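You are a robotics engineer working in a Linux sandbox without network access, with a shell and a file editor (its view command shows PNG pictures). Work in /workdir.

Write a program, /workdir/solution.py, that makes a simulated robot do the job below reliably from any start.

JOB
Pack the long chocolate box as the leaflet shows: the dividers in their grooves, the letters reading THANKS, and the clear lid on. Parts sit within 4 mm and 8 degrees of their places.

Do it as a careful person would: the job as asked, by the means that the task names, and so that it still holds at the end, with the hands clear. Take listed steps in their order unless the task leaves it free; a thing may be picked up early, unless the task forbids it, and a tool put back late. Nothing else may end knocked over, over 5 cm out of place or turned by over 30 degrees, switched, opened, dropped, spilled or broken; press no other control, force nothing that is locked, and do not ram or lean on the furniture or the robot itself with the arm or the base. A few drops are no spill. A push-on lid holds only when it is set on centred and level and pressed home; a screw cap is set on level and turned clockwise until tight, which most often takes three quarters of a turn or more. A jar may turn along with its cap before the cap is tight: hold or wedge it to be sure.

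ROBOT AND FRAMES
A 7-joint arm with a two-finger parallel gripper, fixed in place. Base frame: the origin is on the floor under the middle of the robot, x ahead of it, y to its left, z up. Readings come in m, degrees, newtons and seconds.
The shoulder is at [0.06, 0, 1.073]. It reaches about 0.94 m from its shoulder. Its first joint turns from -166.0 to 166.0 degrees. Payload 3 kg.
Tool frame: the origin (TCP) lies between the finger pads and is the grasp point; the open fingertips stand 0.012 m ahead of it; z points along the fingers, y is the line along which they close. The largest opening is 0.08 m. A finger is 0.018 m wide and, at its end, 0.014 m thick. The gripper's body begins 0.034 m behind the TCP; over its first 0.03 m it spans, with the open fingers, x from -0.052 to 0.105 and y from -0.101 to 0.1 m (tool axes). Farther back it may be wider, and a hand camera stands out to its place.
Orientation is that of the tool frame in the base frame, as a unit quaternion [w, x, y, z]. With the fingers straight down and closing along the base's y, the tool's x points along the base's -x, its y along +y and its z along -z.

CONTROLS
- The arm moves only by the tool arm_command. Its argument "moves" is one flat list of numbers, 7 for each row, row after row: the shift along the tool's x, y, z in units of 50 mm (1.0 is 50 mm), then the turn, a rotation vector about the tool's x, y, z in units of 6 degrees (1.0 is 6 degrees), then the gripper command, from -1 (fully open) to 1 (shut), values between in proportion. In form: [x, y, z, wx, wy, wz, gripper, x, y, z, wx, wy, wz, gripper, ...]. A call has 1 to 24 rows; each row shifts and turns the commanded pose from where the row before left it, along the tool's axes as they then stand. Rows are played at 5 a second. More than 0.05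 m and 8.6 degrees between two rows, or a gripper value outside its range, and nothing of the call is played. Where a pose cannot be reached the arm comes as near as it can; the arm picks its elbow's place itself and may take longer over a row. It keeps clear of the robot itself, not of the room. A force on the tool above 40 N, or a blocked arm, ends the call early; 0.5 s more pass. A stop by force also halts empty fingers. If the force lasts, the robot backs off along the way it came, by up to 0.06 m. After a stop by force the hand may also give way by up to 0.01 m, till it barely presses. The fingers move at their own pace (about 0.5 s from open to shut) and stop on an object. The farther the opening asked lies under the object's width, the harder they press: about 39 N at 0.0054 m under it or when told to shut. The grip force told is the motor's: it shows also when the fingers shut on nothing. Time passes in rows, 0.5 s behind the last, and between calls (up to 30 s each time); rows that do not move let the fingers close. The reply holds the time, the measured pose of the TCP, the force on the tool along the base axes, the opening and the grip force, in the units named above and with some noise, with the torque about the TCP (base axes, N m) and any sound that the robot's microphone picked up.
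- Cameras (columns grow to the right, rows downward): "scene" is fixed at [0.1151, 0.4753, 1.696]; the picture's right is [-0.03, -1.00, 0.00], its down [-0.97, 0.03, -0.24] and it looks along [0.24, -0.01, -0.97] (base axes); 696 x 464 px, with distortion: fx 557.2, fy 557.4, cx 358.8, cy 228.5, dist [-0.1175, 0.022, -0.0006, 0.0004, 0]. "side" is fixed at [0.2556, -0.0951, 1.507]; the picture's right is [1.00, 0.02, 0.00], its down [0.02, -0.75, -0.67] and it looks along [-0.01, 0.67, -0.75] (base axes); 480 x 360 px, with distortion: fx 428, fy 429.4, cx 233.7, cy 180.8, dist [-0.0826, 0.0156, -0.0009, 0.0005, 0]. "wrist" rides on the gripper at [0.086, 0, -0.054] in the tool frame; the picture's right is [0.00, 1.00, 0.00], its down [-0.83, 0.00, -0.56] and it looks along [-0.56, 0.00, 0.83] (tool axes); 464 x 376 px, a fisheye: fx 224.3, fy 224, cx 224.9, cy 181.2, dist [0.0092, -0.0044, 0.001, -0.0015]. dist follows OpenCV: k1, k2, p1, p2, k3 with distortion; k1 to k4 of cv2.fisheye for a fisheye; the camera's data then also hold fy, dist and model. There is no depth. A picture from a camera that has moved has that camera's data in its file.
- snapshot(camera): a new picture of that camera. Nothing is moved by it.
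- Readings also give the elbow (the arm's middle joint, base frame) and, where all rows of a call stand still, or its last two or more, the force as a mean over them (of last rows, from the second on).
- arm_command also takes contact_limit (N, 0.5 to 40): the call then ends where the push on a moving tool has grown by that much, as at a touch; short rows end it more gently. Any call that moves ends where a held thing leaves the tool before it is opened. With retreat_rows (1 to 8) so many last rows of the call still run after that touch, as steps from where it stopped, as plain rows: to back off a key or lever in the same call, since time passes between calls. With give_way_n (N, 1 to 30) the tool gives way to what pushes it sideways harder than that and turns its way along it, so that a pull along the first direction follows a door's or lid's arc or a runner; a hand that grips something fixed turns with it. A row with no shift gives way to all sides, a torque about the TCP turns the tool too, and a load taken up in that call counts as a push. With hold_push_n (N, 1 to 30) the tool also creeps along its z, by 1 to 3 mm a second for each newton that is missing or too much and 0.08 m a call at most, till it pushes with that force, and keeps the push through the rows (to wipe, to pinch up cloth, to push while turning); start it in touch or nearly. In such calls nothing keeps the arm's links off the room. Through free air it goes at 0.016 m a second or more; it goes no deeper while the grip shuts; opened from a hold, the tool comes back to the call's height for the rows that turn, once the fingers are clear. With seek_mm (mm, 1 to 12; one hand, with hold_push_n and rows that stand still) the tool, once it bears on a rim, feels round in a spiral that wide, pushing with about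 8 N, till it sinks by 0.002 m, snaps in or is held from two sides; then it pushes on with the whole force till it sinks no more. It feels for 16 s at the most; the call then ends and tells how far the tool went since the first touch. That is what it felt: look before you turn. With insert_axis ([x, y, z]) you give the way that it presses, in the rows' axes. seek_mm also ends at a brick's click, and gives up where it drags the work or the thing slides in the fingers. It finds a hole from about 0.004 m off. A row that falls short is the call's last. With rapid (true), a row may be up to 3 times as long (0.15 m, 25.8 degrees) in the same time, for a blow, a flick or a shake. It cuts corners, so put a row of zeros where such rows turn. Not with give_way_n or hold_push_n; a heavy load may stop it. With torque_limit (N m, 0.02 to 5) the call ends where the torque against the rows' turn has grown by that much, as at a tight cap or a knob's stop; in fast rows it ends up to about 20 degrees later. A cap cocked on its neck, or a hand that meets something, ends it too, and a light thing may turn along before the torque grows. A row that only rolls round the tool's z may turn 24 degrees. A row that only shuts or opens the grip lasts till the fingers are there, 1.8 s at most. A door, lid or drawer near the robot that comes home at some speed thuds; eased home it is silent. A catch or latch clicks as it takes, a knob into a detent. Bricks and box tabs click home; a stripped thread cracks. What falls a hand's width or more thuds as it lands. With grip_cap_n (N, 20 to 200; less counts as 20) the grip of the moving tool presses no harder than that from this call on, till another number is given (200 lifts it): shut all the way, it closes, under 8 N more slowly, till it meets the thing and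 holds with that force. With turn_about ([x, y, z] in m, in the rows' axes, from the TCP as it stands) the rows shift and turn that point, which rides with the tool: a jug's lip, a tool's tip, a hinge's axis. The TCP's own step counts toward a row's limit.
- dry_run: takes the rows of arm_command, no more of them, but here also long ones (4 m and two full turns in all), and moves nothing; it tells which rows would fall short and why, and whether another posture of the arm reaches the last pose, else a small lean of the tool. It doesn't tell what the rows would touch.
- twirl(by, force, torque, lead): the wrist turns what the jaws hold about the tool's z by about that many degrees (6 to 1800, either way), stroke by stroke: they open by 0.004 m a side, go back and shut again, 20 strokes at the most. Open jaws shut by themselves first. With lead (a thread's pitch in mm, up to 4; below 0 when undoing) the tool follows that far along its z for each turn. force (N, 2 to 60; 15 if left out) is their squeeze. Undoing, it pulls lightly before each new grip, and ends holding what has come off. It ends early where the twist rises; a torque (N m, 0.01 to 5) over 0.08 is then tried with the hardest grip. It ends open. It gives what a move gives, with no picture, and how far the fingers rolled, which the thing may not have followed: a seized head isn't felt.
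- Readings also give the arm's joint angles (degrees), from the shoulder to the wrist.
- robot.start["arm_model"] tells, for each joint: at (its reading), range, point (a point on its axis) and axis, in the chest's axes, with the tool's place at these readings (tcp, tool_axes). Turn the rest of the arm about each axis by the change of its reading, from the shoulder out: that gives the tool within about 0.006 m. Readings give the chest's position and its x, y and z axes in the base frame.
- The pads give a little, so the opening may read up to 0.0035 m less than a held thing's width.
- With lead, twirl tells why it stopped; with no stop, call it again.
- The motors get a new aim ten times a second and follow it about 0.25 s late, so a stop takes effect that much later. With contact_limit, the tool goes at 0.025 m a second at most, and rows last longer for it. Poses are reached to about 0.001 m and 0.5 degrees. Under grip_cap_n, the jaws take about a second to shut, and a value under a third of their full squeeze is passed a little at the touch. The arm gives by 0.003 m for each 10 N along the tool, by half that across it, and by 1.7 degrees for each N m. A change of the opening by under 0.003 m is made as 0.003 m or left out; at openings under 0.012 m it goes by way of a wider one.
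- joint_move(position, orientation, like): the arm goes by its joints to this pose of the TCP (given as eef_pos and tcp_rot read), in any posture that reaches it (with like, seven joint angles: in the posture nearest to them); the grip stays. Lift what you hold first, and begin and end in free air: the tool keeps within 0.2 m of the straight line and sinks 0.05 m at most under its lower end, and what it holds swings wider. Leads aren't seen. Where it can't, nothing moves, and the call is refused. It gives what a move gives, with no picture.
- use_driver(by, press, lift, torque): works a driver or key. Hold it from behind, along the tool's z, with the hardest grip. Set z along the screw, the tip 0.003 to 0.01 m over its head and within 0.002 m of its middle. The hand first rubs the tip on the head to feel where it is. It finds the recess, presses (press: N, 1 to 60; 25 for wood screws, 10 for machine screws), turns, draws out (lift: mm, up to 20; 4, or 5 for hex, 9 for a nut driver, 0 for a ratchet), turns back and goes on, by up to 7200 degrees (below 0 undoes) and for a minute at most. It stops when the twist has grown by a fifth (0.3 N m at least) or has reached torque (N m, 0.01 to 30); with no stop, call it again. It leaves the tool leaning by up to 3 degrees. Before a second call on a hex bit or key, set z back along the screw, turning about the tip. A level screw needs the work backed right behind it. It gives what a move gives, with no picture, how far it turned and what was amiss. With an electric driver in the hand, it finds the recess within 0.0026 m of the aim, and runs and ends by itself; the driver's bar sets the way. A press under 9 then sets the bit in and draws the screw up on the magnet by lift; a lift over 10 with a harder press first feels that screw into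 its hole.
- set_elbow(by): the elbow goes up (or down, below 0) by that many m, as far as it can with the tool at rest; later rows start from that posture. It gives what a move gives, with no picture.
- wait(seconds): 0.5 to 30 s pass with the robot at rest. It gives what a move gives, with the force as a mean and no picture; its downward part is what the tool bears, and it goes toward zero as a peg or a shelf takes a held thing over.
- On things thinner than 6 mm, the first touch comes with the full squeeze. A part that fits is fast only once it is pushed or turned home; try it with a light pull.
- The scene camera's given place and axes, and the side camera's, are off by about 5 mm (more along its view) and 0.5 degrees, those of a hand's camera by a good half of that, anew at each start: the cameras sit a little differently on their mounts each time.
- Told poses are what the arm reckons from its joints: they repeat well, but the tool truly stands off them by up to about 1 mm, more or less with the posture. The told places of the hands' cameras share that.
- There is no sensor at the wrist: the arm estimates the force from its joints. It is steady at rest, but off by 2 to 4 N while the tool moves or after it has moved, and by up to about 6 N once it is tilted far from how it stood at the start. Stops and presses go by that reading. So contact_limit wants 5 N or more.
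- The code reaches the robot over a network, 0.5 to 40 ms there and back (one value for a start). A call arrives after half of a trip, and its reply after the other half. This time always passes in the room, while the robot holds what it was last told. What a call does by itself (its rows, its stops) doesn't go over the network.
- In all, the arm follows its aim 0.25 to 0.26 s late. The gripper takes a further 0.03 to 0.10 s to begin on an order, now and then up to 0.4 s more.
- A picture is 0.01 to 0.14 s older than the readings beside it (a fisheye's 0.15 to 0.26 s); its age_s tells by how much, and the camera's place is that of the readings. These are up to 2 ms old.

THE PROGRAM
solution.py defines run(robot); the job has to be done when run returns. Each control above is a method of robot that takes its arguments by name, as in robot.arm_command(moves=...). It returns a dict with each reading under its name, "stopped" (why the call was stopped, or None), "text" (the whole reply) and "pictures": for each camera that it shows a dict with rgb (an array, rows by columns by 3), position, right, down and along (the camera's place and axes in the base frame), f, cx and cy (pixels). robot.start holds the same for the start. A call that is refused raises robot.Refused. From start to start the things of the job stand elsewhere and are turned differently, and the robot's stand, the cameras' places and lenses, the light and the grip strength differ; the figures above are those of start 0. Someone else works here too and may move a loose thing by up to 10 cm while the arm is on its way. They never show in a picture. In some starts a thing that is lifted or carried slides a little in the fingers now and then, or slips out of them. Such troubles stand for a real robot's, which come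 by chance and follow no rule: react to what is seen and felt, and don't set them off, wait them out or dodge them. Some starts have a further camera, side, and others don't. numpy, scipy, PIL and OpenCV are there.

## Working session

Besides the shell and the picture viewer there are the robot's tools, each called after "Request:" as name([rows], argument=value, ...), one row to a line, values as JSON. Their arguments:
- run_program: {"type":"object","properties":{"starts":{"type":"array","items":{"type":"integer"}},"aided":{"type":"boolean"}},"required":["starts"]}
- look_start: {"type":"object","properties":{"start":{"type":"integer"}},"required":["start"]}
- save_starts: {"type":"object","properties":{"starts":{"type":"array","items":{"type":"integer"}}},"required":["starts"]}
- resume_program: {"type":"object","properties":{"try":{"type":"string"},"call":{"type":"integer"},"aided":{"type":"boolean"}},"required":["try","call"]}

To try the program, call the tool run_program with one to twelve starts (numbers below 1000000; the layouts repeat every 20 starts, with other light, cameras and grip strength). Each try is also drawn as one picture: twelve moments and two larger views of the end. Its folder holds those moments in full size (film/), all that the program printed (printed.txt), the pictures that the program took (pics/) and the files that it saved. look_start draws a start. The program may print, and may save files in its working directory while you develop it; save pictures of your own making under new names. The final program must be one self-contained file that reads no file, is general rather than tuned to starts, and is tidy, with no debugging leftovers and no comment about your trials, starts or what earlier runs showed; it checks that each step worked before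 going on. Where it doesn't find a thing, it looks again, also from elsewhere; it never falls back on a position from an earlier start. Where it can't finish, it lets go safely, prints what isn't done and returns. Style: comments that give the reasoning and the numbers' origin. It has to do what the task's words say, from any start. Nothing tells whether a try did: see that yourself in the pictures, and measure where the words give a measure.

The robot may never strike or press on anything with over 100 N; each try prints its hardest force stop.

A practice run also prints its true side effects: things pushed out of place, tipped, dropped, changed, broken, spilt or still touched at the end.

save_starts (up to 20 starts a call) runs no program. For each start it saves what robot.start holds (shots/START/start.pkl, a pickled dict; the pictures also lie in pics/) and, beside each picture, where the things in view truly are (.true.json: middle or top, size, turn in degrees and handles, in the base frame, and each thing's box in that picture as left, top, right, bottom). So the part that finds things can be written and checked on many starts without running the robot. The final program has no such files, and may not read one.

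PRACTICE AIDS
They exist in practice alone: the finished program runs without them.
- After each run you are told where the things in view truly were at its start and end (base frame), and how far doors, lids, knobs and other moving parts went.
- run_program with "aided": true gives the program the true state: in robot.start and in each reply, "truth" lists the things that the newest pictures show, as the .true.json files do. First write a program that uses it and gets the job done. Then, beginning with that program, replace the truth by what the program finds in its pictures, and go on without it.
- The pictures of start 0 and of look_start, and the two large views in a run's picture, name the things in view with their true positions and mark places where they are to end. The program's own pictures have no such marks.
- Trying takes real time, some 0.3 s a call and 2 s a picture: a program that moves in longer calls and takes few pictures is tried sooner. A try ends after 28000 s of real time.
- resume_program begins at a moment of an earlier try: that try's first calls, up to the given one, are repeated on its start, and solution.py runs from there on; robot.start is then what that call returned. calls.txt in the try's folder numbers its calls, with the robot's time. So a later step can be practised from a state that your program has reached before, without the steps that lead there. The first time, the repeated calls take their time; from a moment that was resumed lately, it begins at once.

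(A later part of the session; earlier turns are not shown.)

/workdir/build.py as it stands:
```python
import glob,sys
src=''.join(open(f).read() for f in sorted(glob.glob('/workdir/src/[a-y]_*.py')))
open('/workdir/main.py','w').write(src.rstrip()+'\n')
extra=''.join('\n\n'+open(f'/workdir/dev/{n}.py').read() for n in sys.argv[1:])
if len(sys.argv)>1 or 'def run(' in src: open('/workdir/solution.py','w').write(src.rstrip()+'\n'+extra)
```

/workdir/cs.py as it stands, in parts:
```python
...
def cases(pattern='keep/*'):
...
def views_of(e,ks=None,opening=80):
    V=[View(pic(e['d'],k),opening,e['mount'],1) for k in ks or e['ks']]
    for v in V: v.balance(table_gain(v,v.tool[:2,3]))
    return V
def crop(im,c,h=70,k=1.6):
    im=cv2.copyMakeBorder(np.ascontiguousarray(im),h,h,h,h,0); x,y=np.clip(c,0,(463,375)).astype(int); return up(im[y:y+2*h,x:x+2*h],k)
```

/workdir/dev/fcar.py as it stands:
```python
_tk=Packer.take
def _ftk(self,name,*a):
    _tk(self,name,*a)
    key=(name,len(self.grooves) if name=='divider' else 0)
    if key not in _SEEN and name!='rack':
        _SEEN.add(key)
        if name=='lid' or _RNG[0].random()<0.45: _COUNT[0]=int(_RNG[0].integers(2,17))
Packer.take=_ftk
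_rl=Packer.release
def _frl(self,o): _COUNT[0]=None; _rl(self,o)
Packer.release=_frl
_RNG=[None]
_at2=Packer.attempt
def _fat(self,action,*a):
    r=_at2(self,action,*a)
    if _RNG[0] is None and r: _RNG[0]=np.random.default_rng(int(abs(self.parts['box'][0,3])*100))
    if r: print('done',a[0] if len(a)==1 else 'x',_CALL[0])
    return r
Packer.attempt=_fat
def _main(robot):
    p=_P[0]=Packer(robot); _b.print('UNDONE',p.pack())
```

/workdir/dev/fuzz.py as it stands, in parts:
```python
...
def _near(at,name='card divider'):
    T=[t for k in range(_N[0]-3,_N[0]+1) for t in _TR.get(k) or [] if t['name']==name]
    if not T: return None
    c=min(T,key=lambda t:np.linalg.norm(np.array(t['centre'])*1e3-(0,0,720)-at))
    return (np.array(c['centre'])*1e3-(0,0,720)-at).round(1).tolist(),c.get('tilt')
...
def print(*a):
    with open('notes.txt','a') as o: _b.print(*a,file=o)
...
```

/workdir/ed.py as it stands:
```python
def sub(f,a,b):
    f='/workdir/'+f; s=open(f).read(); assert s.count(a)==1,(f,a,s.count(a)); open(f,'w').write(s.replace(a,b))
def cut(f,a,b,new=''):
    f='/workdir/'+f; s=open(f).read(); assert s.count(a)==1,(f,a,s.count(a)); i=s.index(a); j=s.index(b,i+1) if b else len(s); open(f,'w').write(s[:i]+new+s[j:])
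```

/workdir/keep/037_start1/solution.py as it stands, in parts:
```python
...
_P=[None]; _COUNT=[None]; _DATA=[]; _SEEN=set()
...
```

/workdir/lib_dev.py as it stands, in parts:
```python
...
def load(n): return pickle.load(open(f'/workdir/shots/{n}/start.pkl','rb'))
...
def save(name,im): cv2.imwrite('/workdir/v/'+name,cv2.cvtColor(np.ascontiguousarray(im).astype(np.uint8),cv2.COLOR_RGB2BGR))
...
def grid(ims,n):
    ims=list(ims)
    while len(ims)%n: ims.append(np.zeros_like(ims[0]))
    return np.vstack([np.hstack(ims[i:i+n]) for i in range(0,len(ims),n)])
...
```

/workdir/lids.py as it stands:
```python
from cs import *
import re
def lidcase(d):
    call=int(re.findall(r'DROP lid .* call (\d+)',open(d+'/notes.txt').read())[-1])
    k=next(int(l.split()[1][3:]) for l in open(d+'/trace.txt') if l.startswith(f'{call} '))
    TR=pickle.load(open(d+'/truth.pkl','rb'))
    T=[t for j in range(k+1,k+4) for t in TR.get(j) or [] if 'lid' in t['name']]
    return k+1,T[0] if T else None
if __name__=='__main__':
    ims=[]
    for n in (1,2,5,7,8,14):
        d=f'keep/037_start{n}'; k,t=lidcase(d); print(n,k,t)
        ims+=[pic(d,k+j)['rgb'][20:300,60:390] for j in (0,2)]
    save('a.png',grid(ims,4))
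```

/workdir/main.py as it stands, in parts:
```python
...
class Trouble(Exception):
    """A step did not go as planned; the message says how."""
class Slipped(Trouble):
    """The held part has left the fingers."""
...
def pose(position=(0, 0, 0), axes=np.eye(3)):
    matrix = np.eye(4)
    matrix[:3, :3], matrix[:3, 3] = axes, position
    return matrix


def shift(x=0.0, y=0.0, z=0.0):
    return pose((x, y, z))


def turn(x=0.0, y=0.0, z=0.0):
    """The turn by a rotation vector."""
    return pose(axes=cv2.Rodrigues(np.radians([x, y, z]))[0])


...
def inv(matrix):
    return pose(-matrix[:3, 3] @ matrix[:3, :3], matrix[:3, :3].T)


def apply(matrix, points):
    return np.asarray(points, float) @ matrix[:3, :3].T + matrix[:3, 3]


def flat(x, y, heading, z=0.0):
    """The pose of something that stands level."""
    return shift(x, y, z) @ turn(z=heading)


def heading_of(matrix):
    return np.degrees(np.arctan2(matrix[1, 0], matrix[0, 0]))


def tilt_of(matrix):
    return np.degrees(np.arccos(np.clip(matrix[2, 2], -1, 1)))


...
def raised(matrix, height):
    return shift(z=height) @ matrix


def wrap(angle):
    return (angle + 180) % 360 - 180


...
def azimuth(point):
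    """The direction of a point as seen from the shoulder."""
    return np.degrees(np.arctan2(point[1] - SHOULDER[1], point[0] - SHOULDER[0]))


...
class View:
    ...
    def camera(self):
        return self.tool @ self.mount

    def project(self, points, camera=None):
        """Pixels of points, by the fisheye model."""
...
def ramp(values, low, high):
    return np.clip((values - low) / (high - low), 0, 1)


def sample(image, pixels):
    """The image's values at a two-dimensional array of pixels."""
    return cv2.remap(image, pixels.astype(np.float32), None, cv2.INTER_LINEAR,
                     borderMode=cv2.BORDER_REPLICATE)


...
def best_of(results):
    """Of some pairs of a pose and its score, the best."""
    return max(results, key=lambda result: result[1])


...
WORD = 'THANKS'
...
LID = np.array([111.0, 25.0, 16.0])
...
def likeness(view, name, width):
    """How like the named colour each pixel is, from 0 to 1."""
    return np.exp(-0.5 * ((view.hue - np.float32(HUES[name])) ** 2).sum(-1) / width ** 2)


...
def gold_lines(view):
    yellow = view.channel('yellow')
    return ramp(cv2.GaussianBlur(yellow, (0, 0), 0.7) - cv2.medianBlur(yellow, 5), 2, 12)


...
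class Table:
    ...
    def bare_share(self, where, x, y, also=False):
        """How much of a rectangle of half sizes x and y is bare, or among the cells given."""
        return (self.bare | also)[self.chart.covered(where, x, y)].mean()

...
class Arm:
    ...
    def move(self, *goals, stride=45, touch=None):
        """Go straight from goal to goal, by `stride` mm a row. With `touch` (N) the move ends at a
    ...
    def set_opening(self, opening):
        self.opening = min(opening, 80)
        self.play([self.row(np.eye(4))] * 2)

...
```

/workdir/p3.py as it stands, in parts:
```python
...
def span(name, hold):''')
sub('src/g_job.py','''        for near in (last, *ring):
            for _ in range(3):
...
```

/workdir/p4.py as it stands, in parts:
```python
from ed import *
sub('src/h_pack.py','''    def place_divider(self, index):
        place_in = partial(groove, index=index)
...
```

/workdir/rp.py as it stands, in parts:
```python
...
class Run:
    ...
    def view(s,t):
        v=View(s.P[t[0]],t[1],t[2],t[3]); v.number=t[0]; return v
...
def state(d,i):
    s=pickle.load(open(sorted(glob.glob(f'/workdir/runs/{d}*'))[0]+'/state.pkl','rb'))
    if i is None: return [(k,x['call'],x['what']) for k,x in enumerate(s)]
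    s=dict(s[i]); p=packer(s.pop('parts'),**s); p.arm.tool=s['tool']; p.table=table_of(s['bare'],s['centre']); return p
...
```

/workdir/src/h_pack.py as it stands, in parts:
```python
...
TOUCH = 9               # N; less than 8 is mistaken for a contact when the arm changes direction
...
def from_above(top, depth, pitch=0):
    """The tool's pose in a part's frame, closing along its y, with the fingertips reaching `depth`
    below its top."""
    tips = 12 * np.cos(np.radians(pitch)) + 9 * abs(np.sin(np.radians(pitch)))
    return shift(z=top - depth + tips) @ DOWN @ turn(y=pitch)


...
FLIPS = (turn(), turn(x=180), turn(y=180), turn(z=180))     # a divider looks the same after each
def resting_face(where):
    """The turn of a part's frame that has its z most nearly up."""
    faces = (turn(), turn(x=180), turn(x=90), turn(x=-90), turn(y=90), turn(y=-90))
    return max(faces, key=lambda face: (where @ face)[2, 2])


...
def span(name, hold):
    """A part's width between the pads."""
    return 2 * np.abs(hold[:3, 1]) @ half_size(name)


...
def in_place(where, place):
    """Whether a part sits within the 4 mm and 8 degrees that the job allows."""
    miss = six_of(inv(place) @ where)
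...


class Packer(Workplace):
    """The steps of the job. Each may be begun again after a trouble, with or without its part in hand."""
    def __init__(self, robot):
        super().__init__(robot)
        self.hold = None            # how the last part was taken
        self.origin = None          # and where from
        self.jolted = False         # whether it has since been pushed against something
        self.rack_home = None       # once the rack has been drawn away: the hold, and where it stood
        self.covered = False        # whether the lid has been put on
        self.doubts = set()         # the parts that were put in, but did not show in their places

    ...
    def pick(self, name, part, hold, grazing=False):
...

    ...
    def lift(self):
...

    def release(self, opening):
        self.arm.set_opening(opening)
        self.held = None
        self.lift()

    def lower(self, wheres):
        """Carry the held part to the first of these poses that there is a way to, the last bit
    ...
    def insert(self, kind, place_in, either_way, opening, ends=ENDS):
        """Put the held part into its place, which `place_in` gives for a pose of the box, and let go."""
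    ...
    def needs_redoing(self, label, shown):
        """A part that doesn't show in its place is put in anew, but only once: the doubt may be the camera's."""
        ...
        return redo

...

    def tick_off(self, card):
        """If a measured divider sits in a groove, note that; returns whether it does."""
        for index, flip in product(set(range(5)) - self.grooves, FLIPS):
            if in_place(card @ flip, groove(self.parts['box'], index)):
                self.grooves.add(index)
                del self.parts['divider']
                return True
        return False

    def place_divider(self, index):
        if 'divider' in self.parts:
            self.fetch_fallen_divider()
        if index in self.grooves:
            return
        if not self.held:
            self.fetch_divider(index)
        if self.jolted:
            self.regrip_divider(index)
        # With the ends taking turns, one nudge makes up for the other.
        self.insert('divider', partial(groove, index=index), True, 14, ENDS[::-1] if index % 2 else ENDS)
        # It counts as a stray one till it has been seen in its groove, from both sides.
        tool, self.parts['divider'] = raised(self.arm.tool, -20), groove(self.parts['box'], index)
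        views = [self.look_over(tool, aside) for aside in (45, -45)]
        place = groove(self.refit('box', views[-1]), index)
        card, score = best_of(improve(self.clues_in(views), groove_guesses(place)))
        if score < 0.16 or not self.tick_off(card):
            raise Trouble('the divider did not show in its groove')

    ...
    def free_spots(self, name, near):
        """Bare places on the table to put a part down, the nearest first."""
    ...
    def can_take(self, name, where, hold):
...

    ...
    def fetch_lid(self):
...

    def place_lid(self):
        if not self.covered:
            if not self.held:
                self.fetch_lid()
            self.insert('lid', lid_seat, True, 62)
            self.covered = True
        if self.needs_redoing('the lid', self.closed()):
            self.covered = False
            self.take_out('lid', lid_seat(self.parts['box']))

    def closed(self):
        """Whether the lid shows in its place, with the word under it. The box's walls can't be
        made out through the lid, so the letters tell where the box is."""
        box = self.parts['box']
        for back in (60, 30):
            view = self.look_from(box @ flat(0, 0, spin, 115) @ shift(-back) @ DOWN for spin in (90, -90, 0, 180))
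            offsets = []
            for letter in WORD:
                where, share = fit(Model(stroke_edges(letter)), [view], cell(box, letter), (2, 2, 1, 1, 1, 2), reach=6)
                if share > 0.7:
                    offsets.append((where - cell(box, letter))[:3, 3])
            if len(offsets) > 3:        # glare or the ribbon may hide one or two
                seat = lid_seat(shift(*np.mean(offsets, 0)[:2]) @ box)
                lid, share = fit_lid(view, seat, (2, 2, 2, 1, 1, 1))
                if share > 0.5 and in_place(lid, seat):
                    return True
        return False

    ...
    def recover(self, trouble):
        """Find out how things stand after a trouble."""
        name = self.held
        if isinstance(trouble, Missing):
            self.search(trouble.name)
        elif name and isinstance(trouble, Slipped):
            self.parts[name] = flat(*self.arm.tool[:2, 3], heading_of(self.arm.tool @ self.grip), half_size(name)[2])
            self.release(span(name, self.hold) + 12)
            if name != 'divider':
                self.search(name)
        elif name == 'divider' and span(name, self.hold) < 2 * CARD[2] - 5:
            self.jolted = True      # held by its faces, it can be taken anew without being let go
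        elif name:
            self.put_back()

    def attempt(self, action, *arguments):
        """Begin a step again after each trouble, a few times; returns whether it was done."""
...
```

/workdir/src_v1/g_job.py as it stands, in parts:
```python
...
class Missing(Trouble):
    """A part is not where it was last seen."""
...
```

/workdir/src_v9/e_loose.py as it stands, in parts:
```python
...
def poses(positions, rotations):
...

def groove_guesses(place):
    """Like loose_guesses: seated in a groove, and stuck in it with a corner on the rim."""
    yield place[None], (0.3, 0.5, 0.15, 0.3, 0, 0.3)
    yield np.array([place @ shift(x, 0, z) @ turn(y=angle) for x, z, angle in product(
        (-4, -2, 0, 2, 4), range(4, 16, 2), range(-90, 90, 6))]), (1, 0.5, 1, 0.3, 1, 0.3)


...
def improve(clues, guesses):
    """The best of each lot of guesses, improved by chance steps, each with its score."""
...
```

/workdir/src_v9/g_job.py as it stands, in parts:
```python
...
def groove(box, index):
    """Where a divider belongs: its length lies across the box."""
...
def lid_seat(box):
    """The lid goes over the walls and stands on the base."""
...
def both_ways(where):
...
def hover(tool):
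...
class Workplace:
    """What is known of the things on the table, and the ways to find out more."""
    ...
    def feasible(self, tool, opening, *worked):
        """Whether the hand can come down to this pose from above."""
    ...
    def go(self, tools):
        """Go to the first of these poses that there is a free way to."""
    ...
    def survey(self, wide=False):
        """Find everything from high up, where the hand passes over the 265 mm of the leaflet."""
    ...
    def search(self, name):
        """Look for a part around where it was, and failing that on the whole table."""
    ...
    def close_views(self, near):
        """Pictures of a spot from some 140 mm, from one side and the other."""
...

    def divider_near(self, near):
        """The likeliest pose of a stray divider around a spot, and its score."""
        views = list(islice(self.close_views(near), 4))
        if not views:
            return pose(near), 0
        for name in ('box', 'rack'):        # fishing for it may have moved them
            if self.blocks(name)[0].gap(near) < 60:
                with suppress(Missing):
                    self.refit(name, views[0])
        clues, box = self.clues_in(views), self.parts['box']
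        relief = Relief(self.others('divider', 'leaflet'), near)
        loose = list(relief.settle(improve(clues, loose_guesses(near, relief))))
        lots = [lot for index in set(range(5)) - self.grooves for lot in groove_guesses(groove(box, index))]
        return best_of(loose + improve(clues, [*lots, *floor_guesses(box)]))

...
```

```bash
cd /workdir && ./tr.sh 037_start5 246 255 | cut -c1-220 | grep -v snapshot; grep -c "was blocked" runs/*/trace.txt | grep -v ":0"; cat > /tmp/e.py <<'EOF'
import sys; sys.path.insert(0,'/workdir')
from ed import *
sub('src/g_job.py','''        lots = [lot for index in set(range(5)) - self.grooves for lot in groove_guesses(groove(box, index))]
''','''        lots = [lot for _, _, place in self.empty_seats() for lot in seat_guesses(place)]
''')
sub('src/g_job.py','''    def divider_near(self, near):''','''    def empty_seats(self):
        """The grooves and slots without a divider: the set that each would join, its index and its pose."""
        return [(filled, index, place_in(self.parts[name], index))
                for filled, place_in, name in ((self.grooves, groove, 'box'), (self.slots, slot, 'rack'))
                for index in range(5) if index not in filled]

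    def divider_near(self, near):''')
sub('src/e_loose.py','''def groove_guesses(place):
    """Like loose_guesses: seated in a groove, and stuck in it with a corner on the rim."""''','''def seat_guesses(place):
    """Like loose_guesses: seated in a groove or a slot, and stuck in it with a corner on the rim."""''')
sub('src/h_pack.py','groove_guesses(place)','seat_guesses(place)')
cut('src/h_pack.py','    def tick_off(','    def place_divider','''    def tick_off(self, card):
        """If a measured divider sits in a groove or a slot, note that; returns whether it does."""
        for (filled, index, place), flip in product(self.empty_seats(), FLIPS):
            if in_place(card @ flip, place):
                filled.add(index)
                del self.parts['divider']
                return True
        return False

''')
EOF
python /tmp/e.py && python build.py && cat > tc3.py <<'EOF'
from cs import *
from multiprocessing import Pool
import sys
C=[e for a in sys.argv[1:] for e in cases('keep/'+a) if e['loose'] and min(np.linalg.norm((c-e['parts']['rack'][:3,3])[:2]) for c,_ in e['loose'])<90]
def one(i):
    e=C[i]; p=e['p']; V=views_of(e); p.close_views=lambda near:iter(V)
    card,s=p.divider_near(p.parts['divider'][:3,3])
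    return f"{e['tag']} {s:.2f} {min(((c-card[:3,3]).round(1) for c,_ in e['loose']),key=np.linalg.norm)} {p.tick_off(card)}"
if __name__=='__main__':
    with Pool(2) as P: print('\n'.join(P.map(one,range(len(C)))))
EOF
python tc3.py '037*' '036_start4'
```

```text
246 pic47 shows/lo/go/_fplay/g rows=3 t=273.9 p=[0.3729, -0.0389, 0.7949] f=[-0.8, 0.0, -1.1] w=0.0382 J5=[-43.4, 6.9] miss [-0.1 0.2 0.1 0. 0. -0.1]
248 pic48 fetch_letter/set_opening/_fplay/g rows=2 t=275.1 p=[0.373, -0.0389, 0.7948] f=[-0.5, -0.4, -1.0] w=0.0798 J5=[-43.5, 6.9] 
250 pic48 fetch_letter/measure_letter/close_views/look_from/go/_fplay/g rows=9 t=277.6 p=[0.2754, -0.1944, 0.8064] f=[1.7, 1.8, 1.3] w=0.0798 J5=[-20.4, 5.7] stopped in row 8: the arm was blocked (arm near the robot's bo
251 pic48 fetch_letter/set_opening/_fplay/g rows=2 t=278.5 p=[0.2754, -0.1943, 0.8064] f=[1.4, 1.7, 1.3] w=0.0798 J5=[-20.4, 5.7] 
253 pic48 fetch_letter/measure_letter/close_views/look_from/go/_fplay/g rows=4 t=280.0 p=[0.2514, -0.2316, 0.81] f=[2.0, 2.0, 0.0] w=0.0798 J5=[-7.2, 6.8] miss [ 0.5 -0.2 0. 0. -0.1 -0.1]
runs/030_start124/trace.txt:1
runs/037_start5/trace.txt:1
37_1:14 0.71 [0.1 0.4 2. ] False
37_2:19 0.63 [-0.1  0.1  0. ] False
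37_5:19 0.38 [ 1.4  0.8 -0.4] True
37_5:34 0.34 [1.3 0.7 0.6] True
37_7:14 0.66 [ 0.6 -0.8  1.4] False
37_8:15 0.30 [-0.7 -0.7  0.2] True
37_8:45 0.20 [0.3 0.7 1.4] True
37_8:71 0.21 [ 0.  -0.9  2.2] False
36_4:9 0.40 [-0.7 -0.2  0.6] True
```

```bash
cd /workdir && cat >> src/e_loose.py <<'EOF'


# ------------------------------------------------------------------------- measuring a fallen lid

# Points on the ribbon, over the lid's top and down its sides, each with the axis of its normal.
RIBBON_SPOTS, RIBBON_AXES = map(np.array, zip(
    *(((x, y, LID[2]), 2) for x in (-2.5, 2.5) for y in np.linspace(-22.5, 22.5, 10)),
    *(((x, y, z), 1) for x in (-2.5, 2.5) for y in (-LID[1], LID[1]) for z in np.linspace(-13.5, 13.5, 6))))
LINE_SPOTS = np.array([(x, y, LID[2]) for x in np.linspace(-105, 105, 16) for y in (-23.5, 23.5)])


class LidClues:
    """Like Clues, for the lid however it lies: the ribbon's colour, and thin gold lines."""

    def __init__(self, view):
        self.view = view
        ribbon = ramp(likeness(view, 'ribbon', 0.25), 0.3, 0.5) * ramp(view.hue[..., 1], 0.45, 0.55)
        self.layers = np.dstack([2 * ribbon - 1, gold_lines(view)]).astype(np.float32)

    def scores(self, lids, blur):
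        layers = cv2.GaussianBlur(self.layers, (0, 0), blur)
        ribbon, lines = (sample(layers, self.view.project(lids[:, None, :3, 3] + spots @ lids[:, :3, :3].transpose(0, 2, 1)))
                         for spots in (RIBBON_SPOTS, LINE_SPOTS))
        towards = np.einsum('nk,nkj->nj', self.view.camera[:3, 3] - lids[:, :3, 3], lids[:, :3, :3])
        areas = np.abs(towards[:, RIBBON_AXES]) / np.linalg.norm(towards, axis=1, keepdims=True)
        return (areas * ribbon[..., 0]).mean(1) + 0.5 * lines[..., 1].mean(1)


def lid_guesses(clues, near):
    """Like loose_guesses, around the spot that has the ribbon's colour in all the views: a lot for
    each eighth of a turn about the lid's length."""
    spots = np.mgrid[-150:150:3, -150:150:3, 0:66:3].reshape(3, 100, -1).transpose(1, 2, 0) + (*near[:2], 0)
    votes = sum(sample(cv2.GaussianBlur(clue.layers[..., 0], (0, 0), 4), clue.view.project(spots)) for clue in clues)
    random, count = np.random.default_rng(0), 10000
    for roll in range(0, 360, 45):
        angles = random.uniform((0, -15, roll), (180, 15, roll + 45), (count, 3))
        turns = Rotation.from_euler('ZYX', angles, degrees=True)
        middles = spots.reshape(-1, 3)[votes.argmax()] - turns.apply(random.choice(RIBBON_SPOTS, count))
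        yield poses(middles, turns), (1, 1, 1, 0.7, 0.3, 0.3)
EOF
python build.py; cat > tlid.py <<'EOF'
from lids import *
import time,sys
ims=[]
for d in sorted(glob.glob('keep/'+sys.argv[1])):
    k,t=lidcase(d); S=pickle.load(open(d+'/state.pkl','rb'))[-1]
    V=views_of(dict(d=d,mount=S['mount']),[k,k+1],62); t0=time.time()
    near=apply(V[0].camera,(0,0,270)); cl=[LidClues(v) for v in V]
    R=improve(cl,lid_guesses(cl,near)); w,s=best_of(R)
    other=max([x for q,x in R if q[:3,2]@w[:3,2]<0.9]+[-9])
    print(d,round(s,2),round(other,2),round(tilt_of(w)),t and ((np.array(t['centre'])*1e3-(0,0,720)-w[:3,3]).round(1),t['tilt'],round(wrap(2*(t['yaw']-heading_of(w)))/2,1)),round(time.time()-t0))
    v=V[0]; im=v.rgb.clip(0,255).astype(np.uint8).copy(); m=np.dstack([(cl[0].layers[...,0]+1)*127,cl[0].layers[...,1]*255,0*im[...,0]]).astype(np.uint8)
    for q in v.project(apply(w,np.r_[RIBBON_SPOTS,LINE_SPOTS])).round().astype(int): im[q[1]%376,q[0]%464]=(0,255,0)
    c=v.project(w[:3,3]); ims+=[crop(im,c,100,1.5),crop(m,c,100,1.5)]
save('a.png',grid(ims,4))
EOF
python tlid.py '037*'
```

```text
keep/037_start1 0.39 0.28 6 (array([ 0.5, -1.5,  1.9]), 7, np.float64(-1.1)) 3
keep/037_start14 0.32 0.27 2 (array([ 0.7, -1. ,  0.1]), 4, np.float64(-0.9)) 3
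keep/037_start2 0.23 0.19 8 (array([-1. , -0.5, -1.3]), 7, np.float64(0.2)) 3
keep/037_start5 0.31 0.15 37 (array([0.4, 0.3, 1.3]), 36, np.float64(-0.2)) 3
keep/037_start7 0.11 0.1 38 None 3
keep/037_start8 0.32 0.27 3 (array([ 0.3, -0.2,  0. ]), 4, np.float64(-0.2)) 3
```

View /workdir/v/a.png

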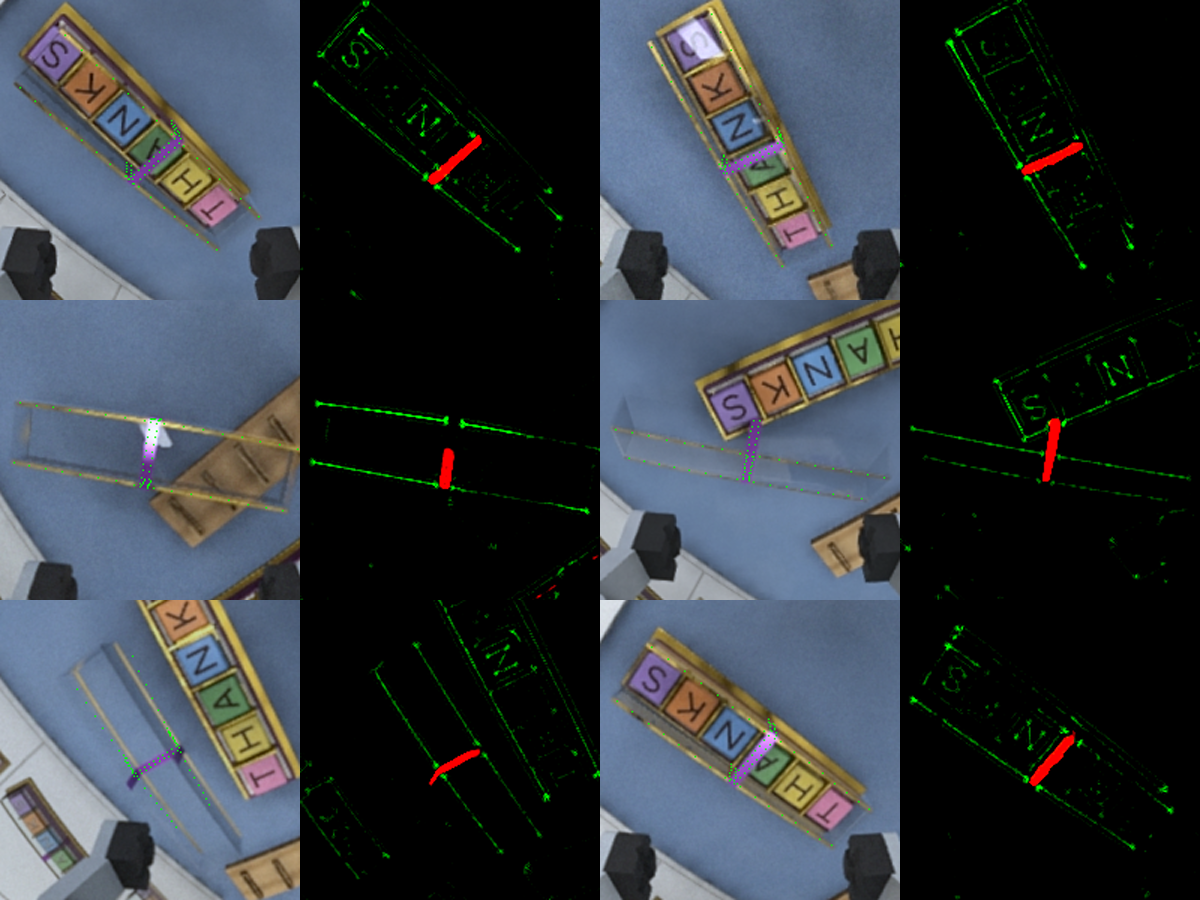

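```bash
cd /workdir && python - <<'EOF'
from ed import *
sub('src/e_loose.py',"ramp(likeness(view, 'ribbon', 0.25), 0.3, 0.5) * ramp(view.hue[..., 1], 0.45, 0.55)","ramp(view.hue[..., 0], 0.15, 0.35) * ramp(view.hue[..., 1], 0.4, 0.55)")
sub('src/e_loose.py',"2 * ribbon - 1,","1.4 * ribbon - 0.4,")
sub('src/e_loose.py',"+ 0.5 * lines[..., 1].mean(1)","+ lines[..., 1].mean(1)")
EOF
python build.py; python tlid.py '037*'
```

```text
keep/037_start1 0.62 0.54 6 (array([ 0.7, -1.3,  1.3]), 7, np.float64(-1.1)) 3
keep/037_start14 0.61 0.58 3 (array([ 1.1, -0.2, -1.3]), 4, np.float64(-0.7)) 3
keep/037_start2 0.49 0.46 6 (array([-1.2,  0.3, -1.4]), 7, np.float64(0.3)) 3
keep/037_start5 0.53 0.32 37 (array([0.9, 0.2, 0.1]), 36, np.float64(0.1)) 3
keep/037_start7 0.42 0.41 0 None 3
keep/037_start8 0.56 0.51 4 (array([ 0.7, -0.2, -0.5]), 4, np.float64(-0.1)) 3
```

```bash
cd /workdir && python - <<'EOF'
from ed import *
sub('src/e_loose.py',"""        return (areas * ribbon[..., 0]).mean(1) + lines[..., 1].mean(1)""","""        # It can't be sunk into the table, and more likely has a corner on it than not.
        foot = lids[:, 2, 3] - np.abs(lids[:, 2, :3]) @ LID
        return (areas * ribbon[..., 0]).mean(1) + lines[..., 1].mean(1) - np.maximum(0.002 * foot, -0.01 * foot)""")
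EOF
python build.py; sed -i 's/round(tilt_of(w)),t and/round(tilt_of(w)),w[:3,3].round(),t and/' tlid.py; python tlid.py '037*'
```

```text
keep/037_start1 0.61 0.47 6 [372. 565.  30.] (array([ 0.6, -1.5,  1.8]), 7, np.float64(-1.1)) 3
keep/037_start14 0.6 0.5 3 [329. 649.  28.] (array([ 1. , -0.3, -0.9]), 4, np.float64(-0.6)) 3
keep/037_start2 0.48 0.38 7 [228. 617.  29.] (array([-0.8,  0. , -1.8]), 7, np.float64(0.2)) 2
keep/037_start5 0.53 0.32 37 [ 471. -249.   28.] (array([ 1.1,  0.1, -0.4]), 36, np.float64(0.1)) 2
keep/037_start7 0.4 0.19 179 [403. 629.  17.] None 2
keep/037_start8 0.56 0.44 5 [738. 122.  27.] (array([ 0.8, -0.1, -0.4]), 4, np.float64(0.1)) 2
```

```bash
cd /workdir && cat > /tmp/e.py <<'EOF'
import sys; sys.path.insert(0,'/workdir')
from ed import *
open('/workdir/src/g_job.py','a').write('''
    def measure_lid(self):
        """The lid's full pose, however it has fallen."""
        near = self.parts['lid'][:3, 3]
        clues = [LidClues(view) for view in islice(self.close_views(near), 4)]
        lid, score = best_of(improve(clues, lid_guesses(clues, near))) if clues else (None, 0)
        if score < 0.25:        # it scores 0.4 and more
            raise Missing('lid')
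        self.parts['lid'] = lid
        return lid
''')
cut('src/h_pack.py','    def place_lid(self):','    def closed(self):','''    def plan_righting(self, lid):
        """For a fallen lid: a hold, a bare place to let go of it in, and the hand's way on from there.
        The wide hand can roll by 35 degrees this near the table. So a lid on its side or back is set
        on its edge like that, and the upper finger then tips it over onto the next face."""
        face = resting_face(lid)
        roll = 35 * (round(face[2, 1]) or face[2, 2] < 0)
        edge = turn(x=roll) @ inv(face)
        edge = raised(edge, np.abs(edge[2, :3]) @ LID + 0.5)
        spots = [flat(*spot, azimuth(spot) + spin) for spot in self.free_spots('lid', lid[:2, 3])
                 for spin in range(0, 360, 15)]
        spots = [spot for spot in spots if self.table.bare_share(spot, LID[0] + 10, 40 + abs(roll)) > 0.98]
        for lean, pitch, spin in product((0, 10, -10, 20, -20, 30, -30), (0, 10, -10), (0, 180)):
            square = face @ turn(z=spin) @ from_above(np.abs(face[:3, 2]) @ LID, 12 if roll else 18, pitch)
            for spot in spots if self.can_take('lid', lid, turn(x=lean) @ square) else ():
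                tools = [spot @ shift(0, -1.3 * on * roll, 5 * on) @ edge @ square for on in (0, 1)]
                if all(self.feasible(tool, span('lid', square) + 12, 'lid') for tool in tools):
                    return turn(x=lean) @ square, square, spot @ edge, tools[1]
        raise Trouble('there is no way to take the fallen lid')

    def right_lid(self):
        """Stand a lid that has fallen, or sits askew on the box, on the table again."""
        for _ in range(5):
            self.arm.set_opening(80)
            lid = self.measure_lid()
            if tilt_of(lid) < 3 and lid[2, 3] < LID[2] + 3:
                self.parts['lid'], self.lid_astray = flat(*lid[:2, 3], heading_of(lid), LID[2]), False
                return
            self.survey()
            self.parts['lid'] = lid
            hold, square, goal, onward = self.plan_righting(lid)
            self.arm.set_opening(span('lid', hold) + 12)
            self.go([hover(lid @ hold)])
            self.pick('lid', lid, hold)
            self.grip = inv(square)
            self.lift()
            self.parts['lid'] = self.lower([goal])
            self.release(span('lid', square) + 12, onward)
        raise Trouble('the lid could not be turned up')

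    def place_lid(self):
        if not self.held:
            if self.lid_astray:
                self.right_lid()
            self.fetch_lid()
        self.insert('lid', lid_seat, True, 62)
        self.parts['lid'], self.lid_astray = lid_seat(self.parts['box']), True
        if self.needs_redoing('the lid', self.closed()):
            raise Trouble('the lid did not show in its place')

''')
sub('src/h_pack.py','''    def release(self, opening):
        self.arm.set_opening(opening)
        self.held = None
''','''    def release(self, opening, *onward):
        self.arm.set_opening(opening)
        self.held = None
        if onward:
            self.arm.move(*onward, stride=4, touch=TOUCH)
''')
sub('src/h_pack.py',"self.covered = False        # whether the lid has been put on","self.lid_astray = False     # whether the lid may lie otherwise than level on the table")
sub('src/h_pack.py','''            if name != 'divider':
                self.search(name)
''','''            self.lid_astray = name == 'lid'
            if name in WORD:
                self.search(name)
''')
sub('dev/fcar.py','def _frl(self,o): _COUNT[0]=None; _rl(self,o)','def _frl(self,*o): _COUNT[0]=None; _rl(self,*o)')
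EOF
python /tmp/e.py; cat > dev/flid.py <<'EOF'
_ml=Workplace.measure_lid
def _fml(self):
    c=_ml(self); print('   lid',apply(inv(self.parts['box']),c[:3,3]).round(),round(tilt_of(c)),'pic',_N[0],'@%d'%_CALL[0],_near(c[:3,3],'clear chocolate box lid')); return c
Workplace.measure_lid=_fml
def _resume(robot):
    if 'scene' not in (robot.start.get('pictures') or {}) or 'eef_pos' not in robot.start:
        robot.start=dict(robot._r.wait(seconds=0.5),pictures=robot._r.snapshot(camera='scene')['pictures'])
    p=_P[0]=Packer(robot); p.arm.set_opening(80); return p
def _main(robot):
    p=_resume(robot); p.grooves=set(range(5)); p.slots=set(); p.cells=set(WORD)
    if not p.attempt(p.survey): return
    home=p.parts['lid']; rng=np.random.default_rng(int(abs(home[0,3])*100))
    def drop(y):
        if not p.held:
            if p.lid_astray: p.right_lid()
            p.fetch_lid()
        seat=lid_seat(p.parts['box']); s=np.sign(apply(inv(seat),home[:3,3])[1])
        p.go(hover(w@inv(p.grip)) for w in both_ways(seat@flat(rng.uniform(-40,40),s*y,rng.uniform(-8,8))))
        p.arm.set_opening(62); p.recover(Slipped('x'))
    for y in rng.permutation([12,22,30,38]):
        if not p.attempt(drop,y): _b.print('GAVE UP'); return
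        print('done',y,_CALL[0])
    _b.print(p.attempt(p.place_lid),p.doubts)
EOF
python build.py log fuzz flid; for n in 7 8 14 5; do k=$(grep "done S" runs/037_start$n/notes.txt | cut -d' ' -f3); echo $n $k; grep -E "^ *$k[ :.]" runs/037_start$n/calls.txt | cut -c1-100;  done; ./tr.sh 037_start7 562 563; head -3 runs/037_start7/calls.txt | cut -c1-150
```

```text
7 563
563 654.2 s snapshot
8 874
874 1072.8 s snapshot
14 516
516 666.2 s snapshot
5 547
547 620.3 s snapshot
562 pic110 shows/lo/go/_fplay/g rows=3 t=654.2 p=[0.4045, 0.5309, 0.7946] f=[-0.1, 2.0, -0.6] w=0.038 J5=[-18.4, 36.5] miss [-0.1 0.1 0.4 0. 0. -0. ]
563 pic111 snapshot shows/lo/g 
1 0.9 s arm_command
2 1.8 s arm_command
3 1.9 s dry_run
```

```bash
cd /workdir && ls && wc -l src/*.py && cat dev/flid.py && cat build.py
```

```text
build.py
c1.py
c146.pkl
cal0.npy
cardposes.pkl
cards.pkl
cs.py
dev
drops_lib.py
ed.py
keep
ld_lib.py
lib_dev.py
lids.py
ls.py
m1.py
m2.py
main.py
meas.py
mkcards.py
notes.sh
p1.py
p2.py
p3.py
p4.py
p5.py
pics
rp.py
runs
shots
show.py
solution.py
src
src_v1
src_v2
src_v3
src_v4
src_v5
src_v6
src_v7
src_v8
src_v9
start0
t.py
t146.py
t2.py
t3.py
t4.py
t5.py
t7.py
t8.py
t9.py
tH.py
t_let.py
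t_survey.py
tbare.py
tc2.py
tc3.py
tcards.py
tcol.py
tcover.py
tfar.py
tfk.py
theld.py
thook.py
tld.py
tlean.py
tlid.py
tour2.pkl
tout.py
tplan.py
tr.sh
tseat.py
v
   164 src/a_geometry.py
   265 src/b_vision.py
   124 src/c_parts.py
   178 src/d_survey.py
   136 src/e_letters.py
   175 src/e_loose.py
   187 src/f_arm.py
   335 src/g_job.py
   735 src/h_pack.py
  2299 total
_ml=Workplace.measure_lid
def _fml(self):
    c=_ml(self); print('   lid',apply(inv(self.parts['box']),c[:3,3]).round(),round(tilt_of(c)),'pic',_N[0],'@%d'%_CALL[0],_near(c[:3,3],'clear chocolate box lid')); return c
Workplace.measure_lid=_fml
def _resume(robot):
    if 'scene' not in (robot.start.get('pictures') or {}) or 'eef_pos' not in robot.start:
        robot.start=dict(robot._r.wait(seconds=0.5),pictures=robot._r.snapshot(camera='scene')['pictures'])
    p=_P[0]=Packer(robot); p.arm.set_opening(80); return p
def _main(robot):
    p=_resume(robot); p.grooves=set(range(5)); p.slots=set(); p.cells=set(WORD)
    if not p.attempt(p.survey): return
    home=p.parts['lid']; rng=np.random.default_rng(int(abs(home[0,3])*100))
    def drop(y):
        if not p.held:
            if p.lid_astray: p.right_lid()
            p.fetch_lid()
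        seat=lid_seat(p.parts['box']); s=np.sign(apply(inv(seat),home[:3,3])[1])
        p.go(hover(w@inv(p.grip)) for w in both_ways(seat@flat(rng.uniform(-40,40),s*y,rng.uniform(-8,8))))
        p.arm.set_opening(62); p.recover(Slipped('x'))
    for y in rng.permutation([12,22,30,38]):
        if not p.attempt(drop,y): _b.print('GAVE UP'); return
        print('done',y,_CALL[0])
    _b.print(p.attempt(p.place_lid),p.doubts)
import glob,sys
src=''.join(open(f).read() for f in sorted(glob.glob('/workdir/src/[a-y]_*.py')))
open('/workdir/main.py','w').write(src.rstrip()+'\n')
extra=''.join('\n\n'+open(f'/workdir/dev/{n}.py').read() for n in sys.argv[1:])
if len(sys.argv)>1 or 'def run(' in src: open('/workdir/solution.py','w').write(src.rstrip()+'\n'+extra)
```

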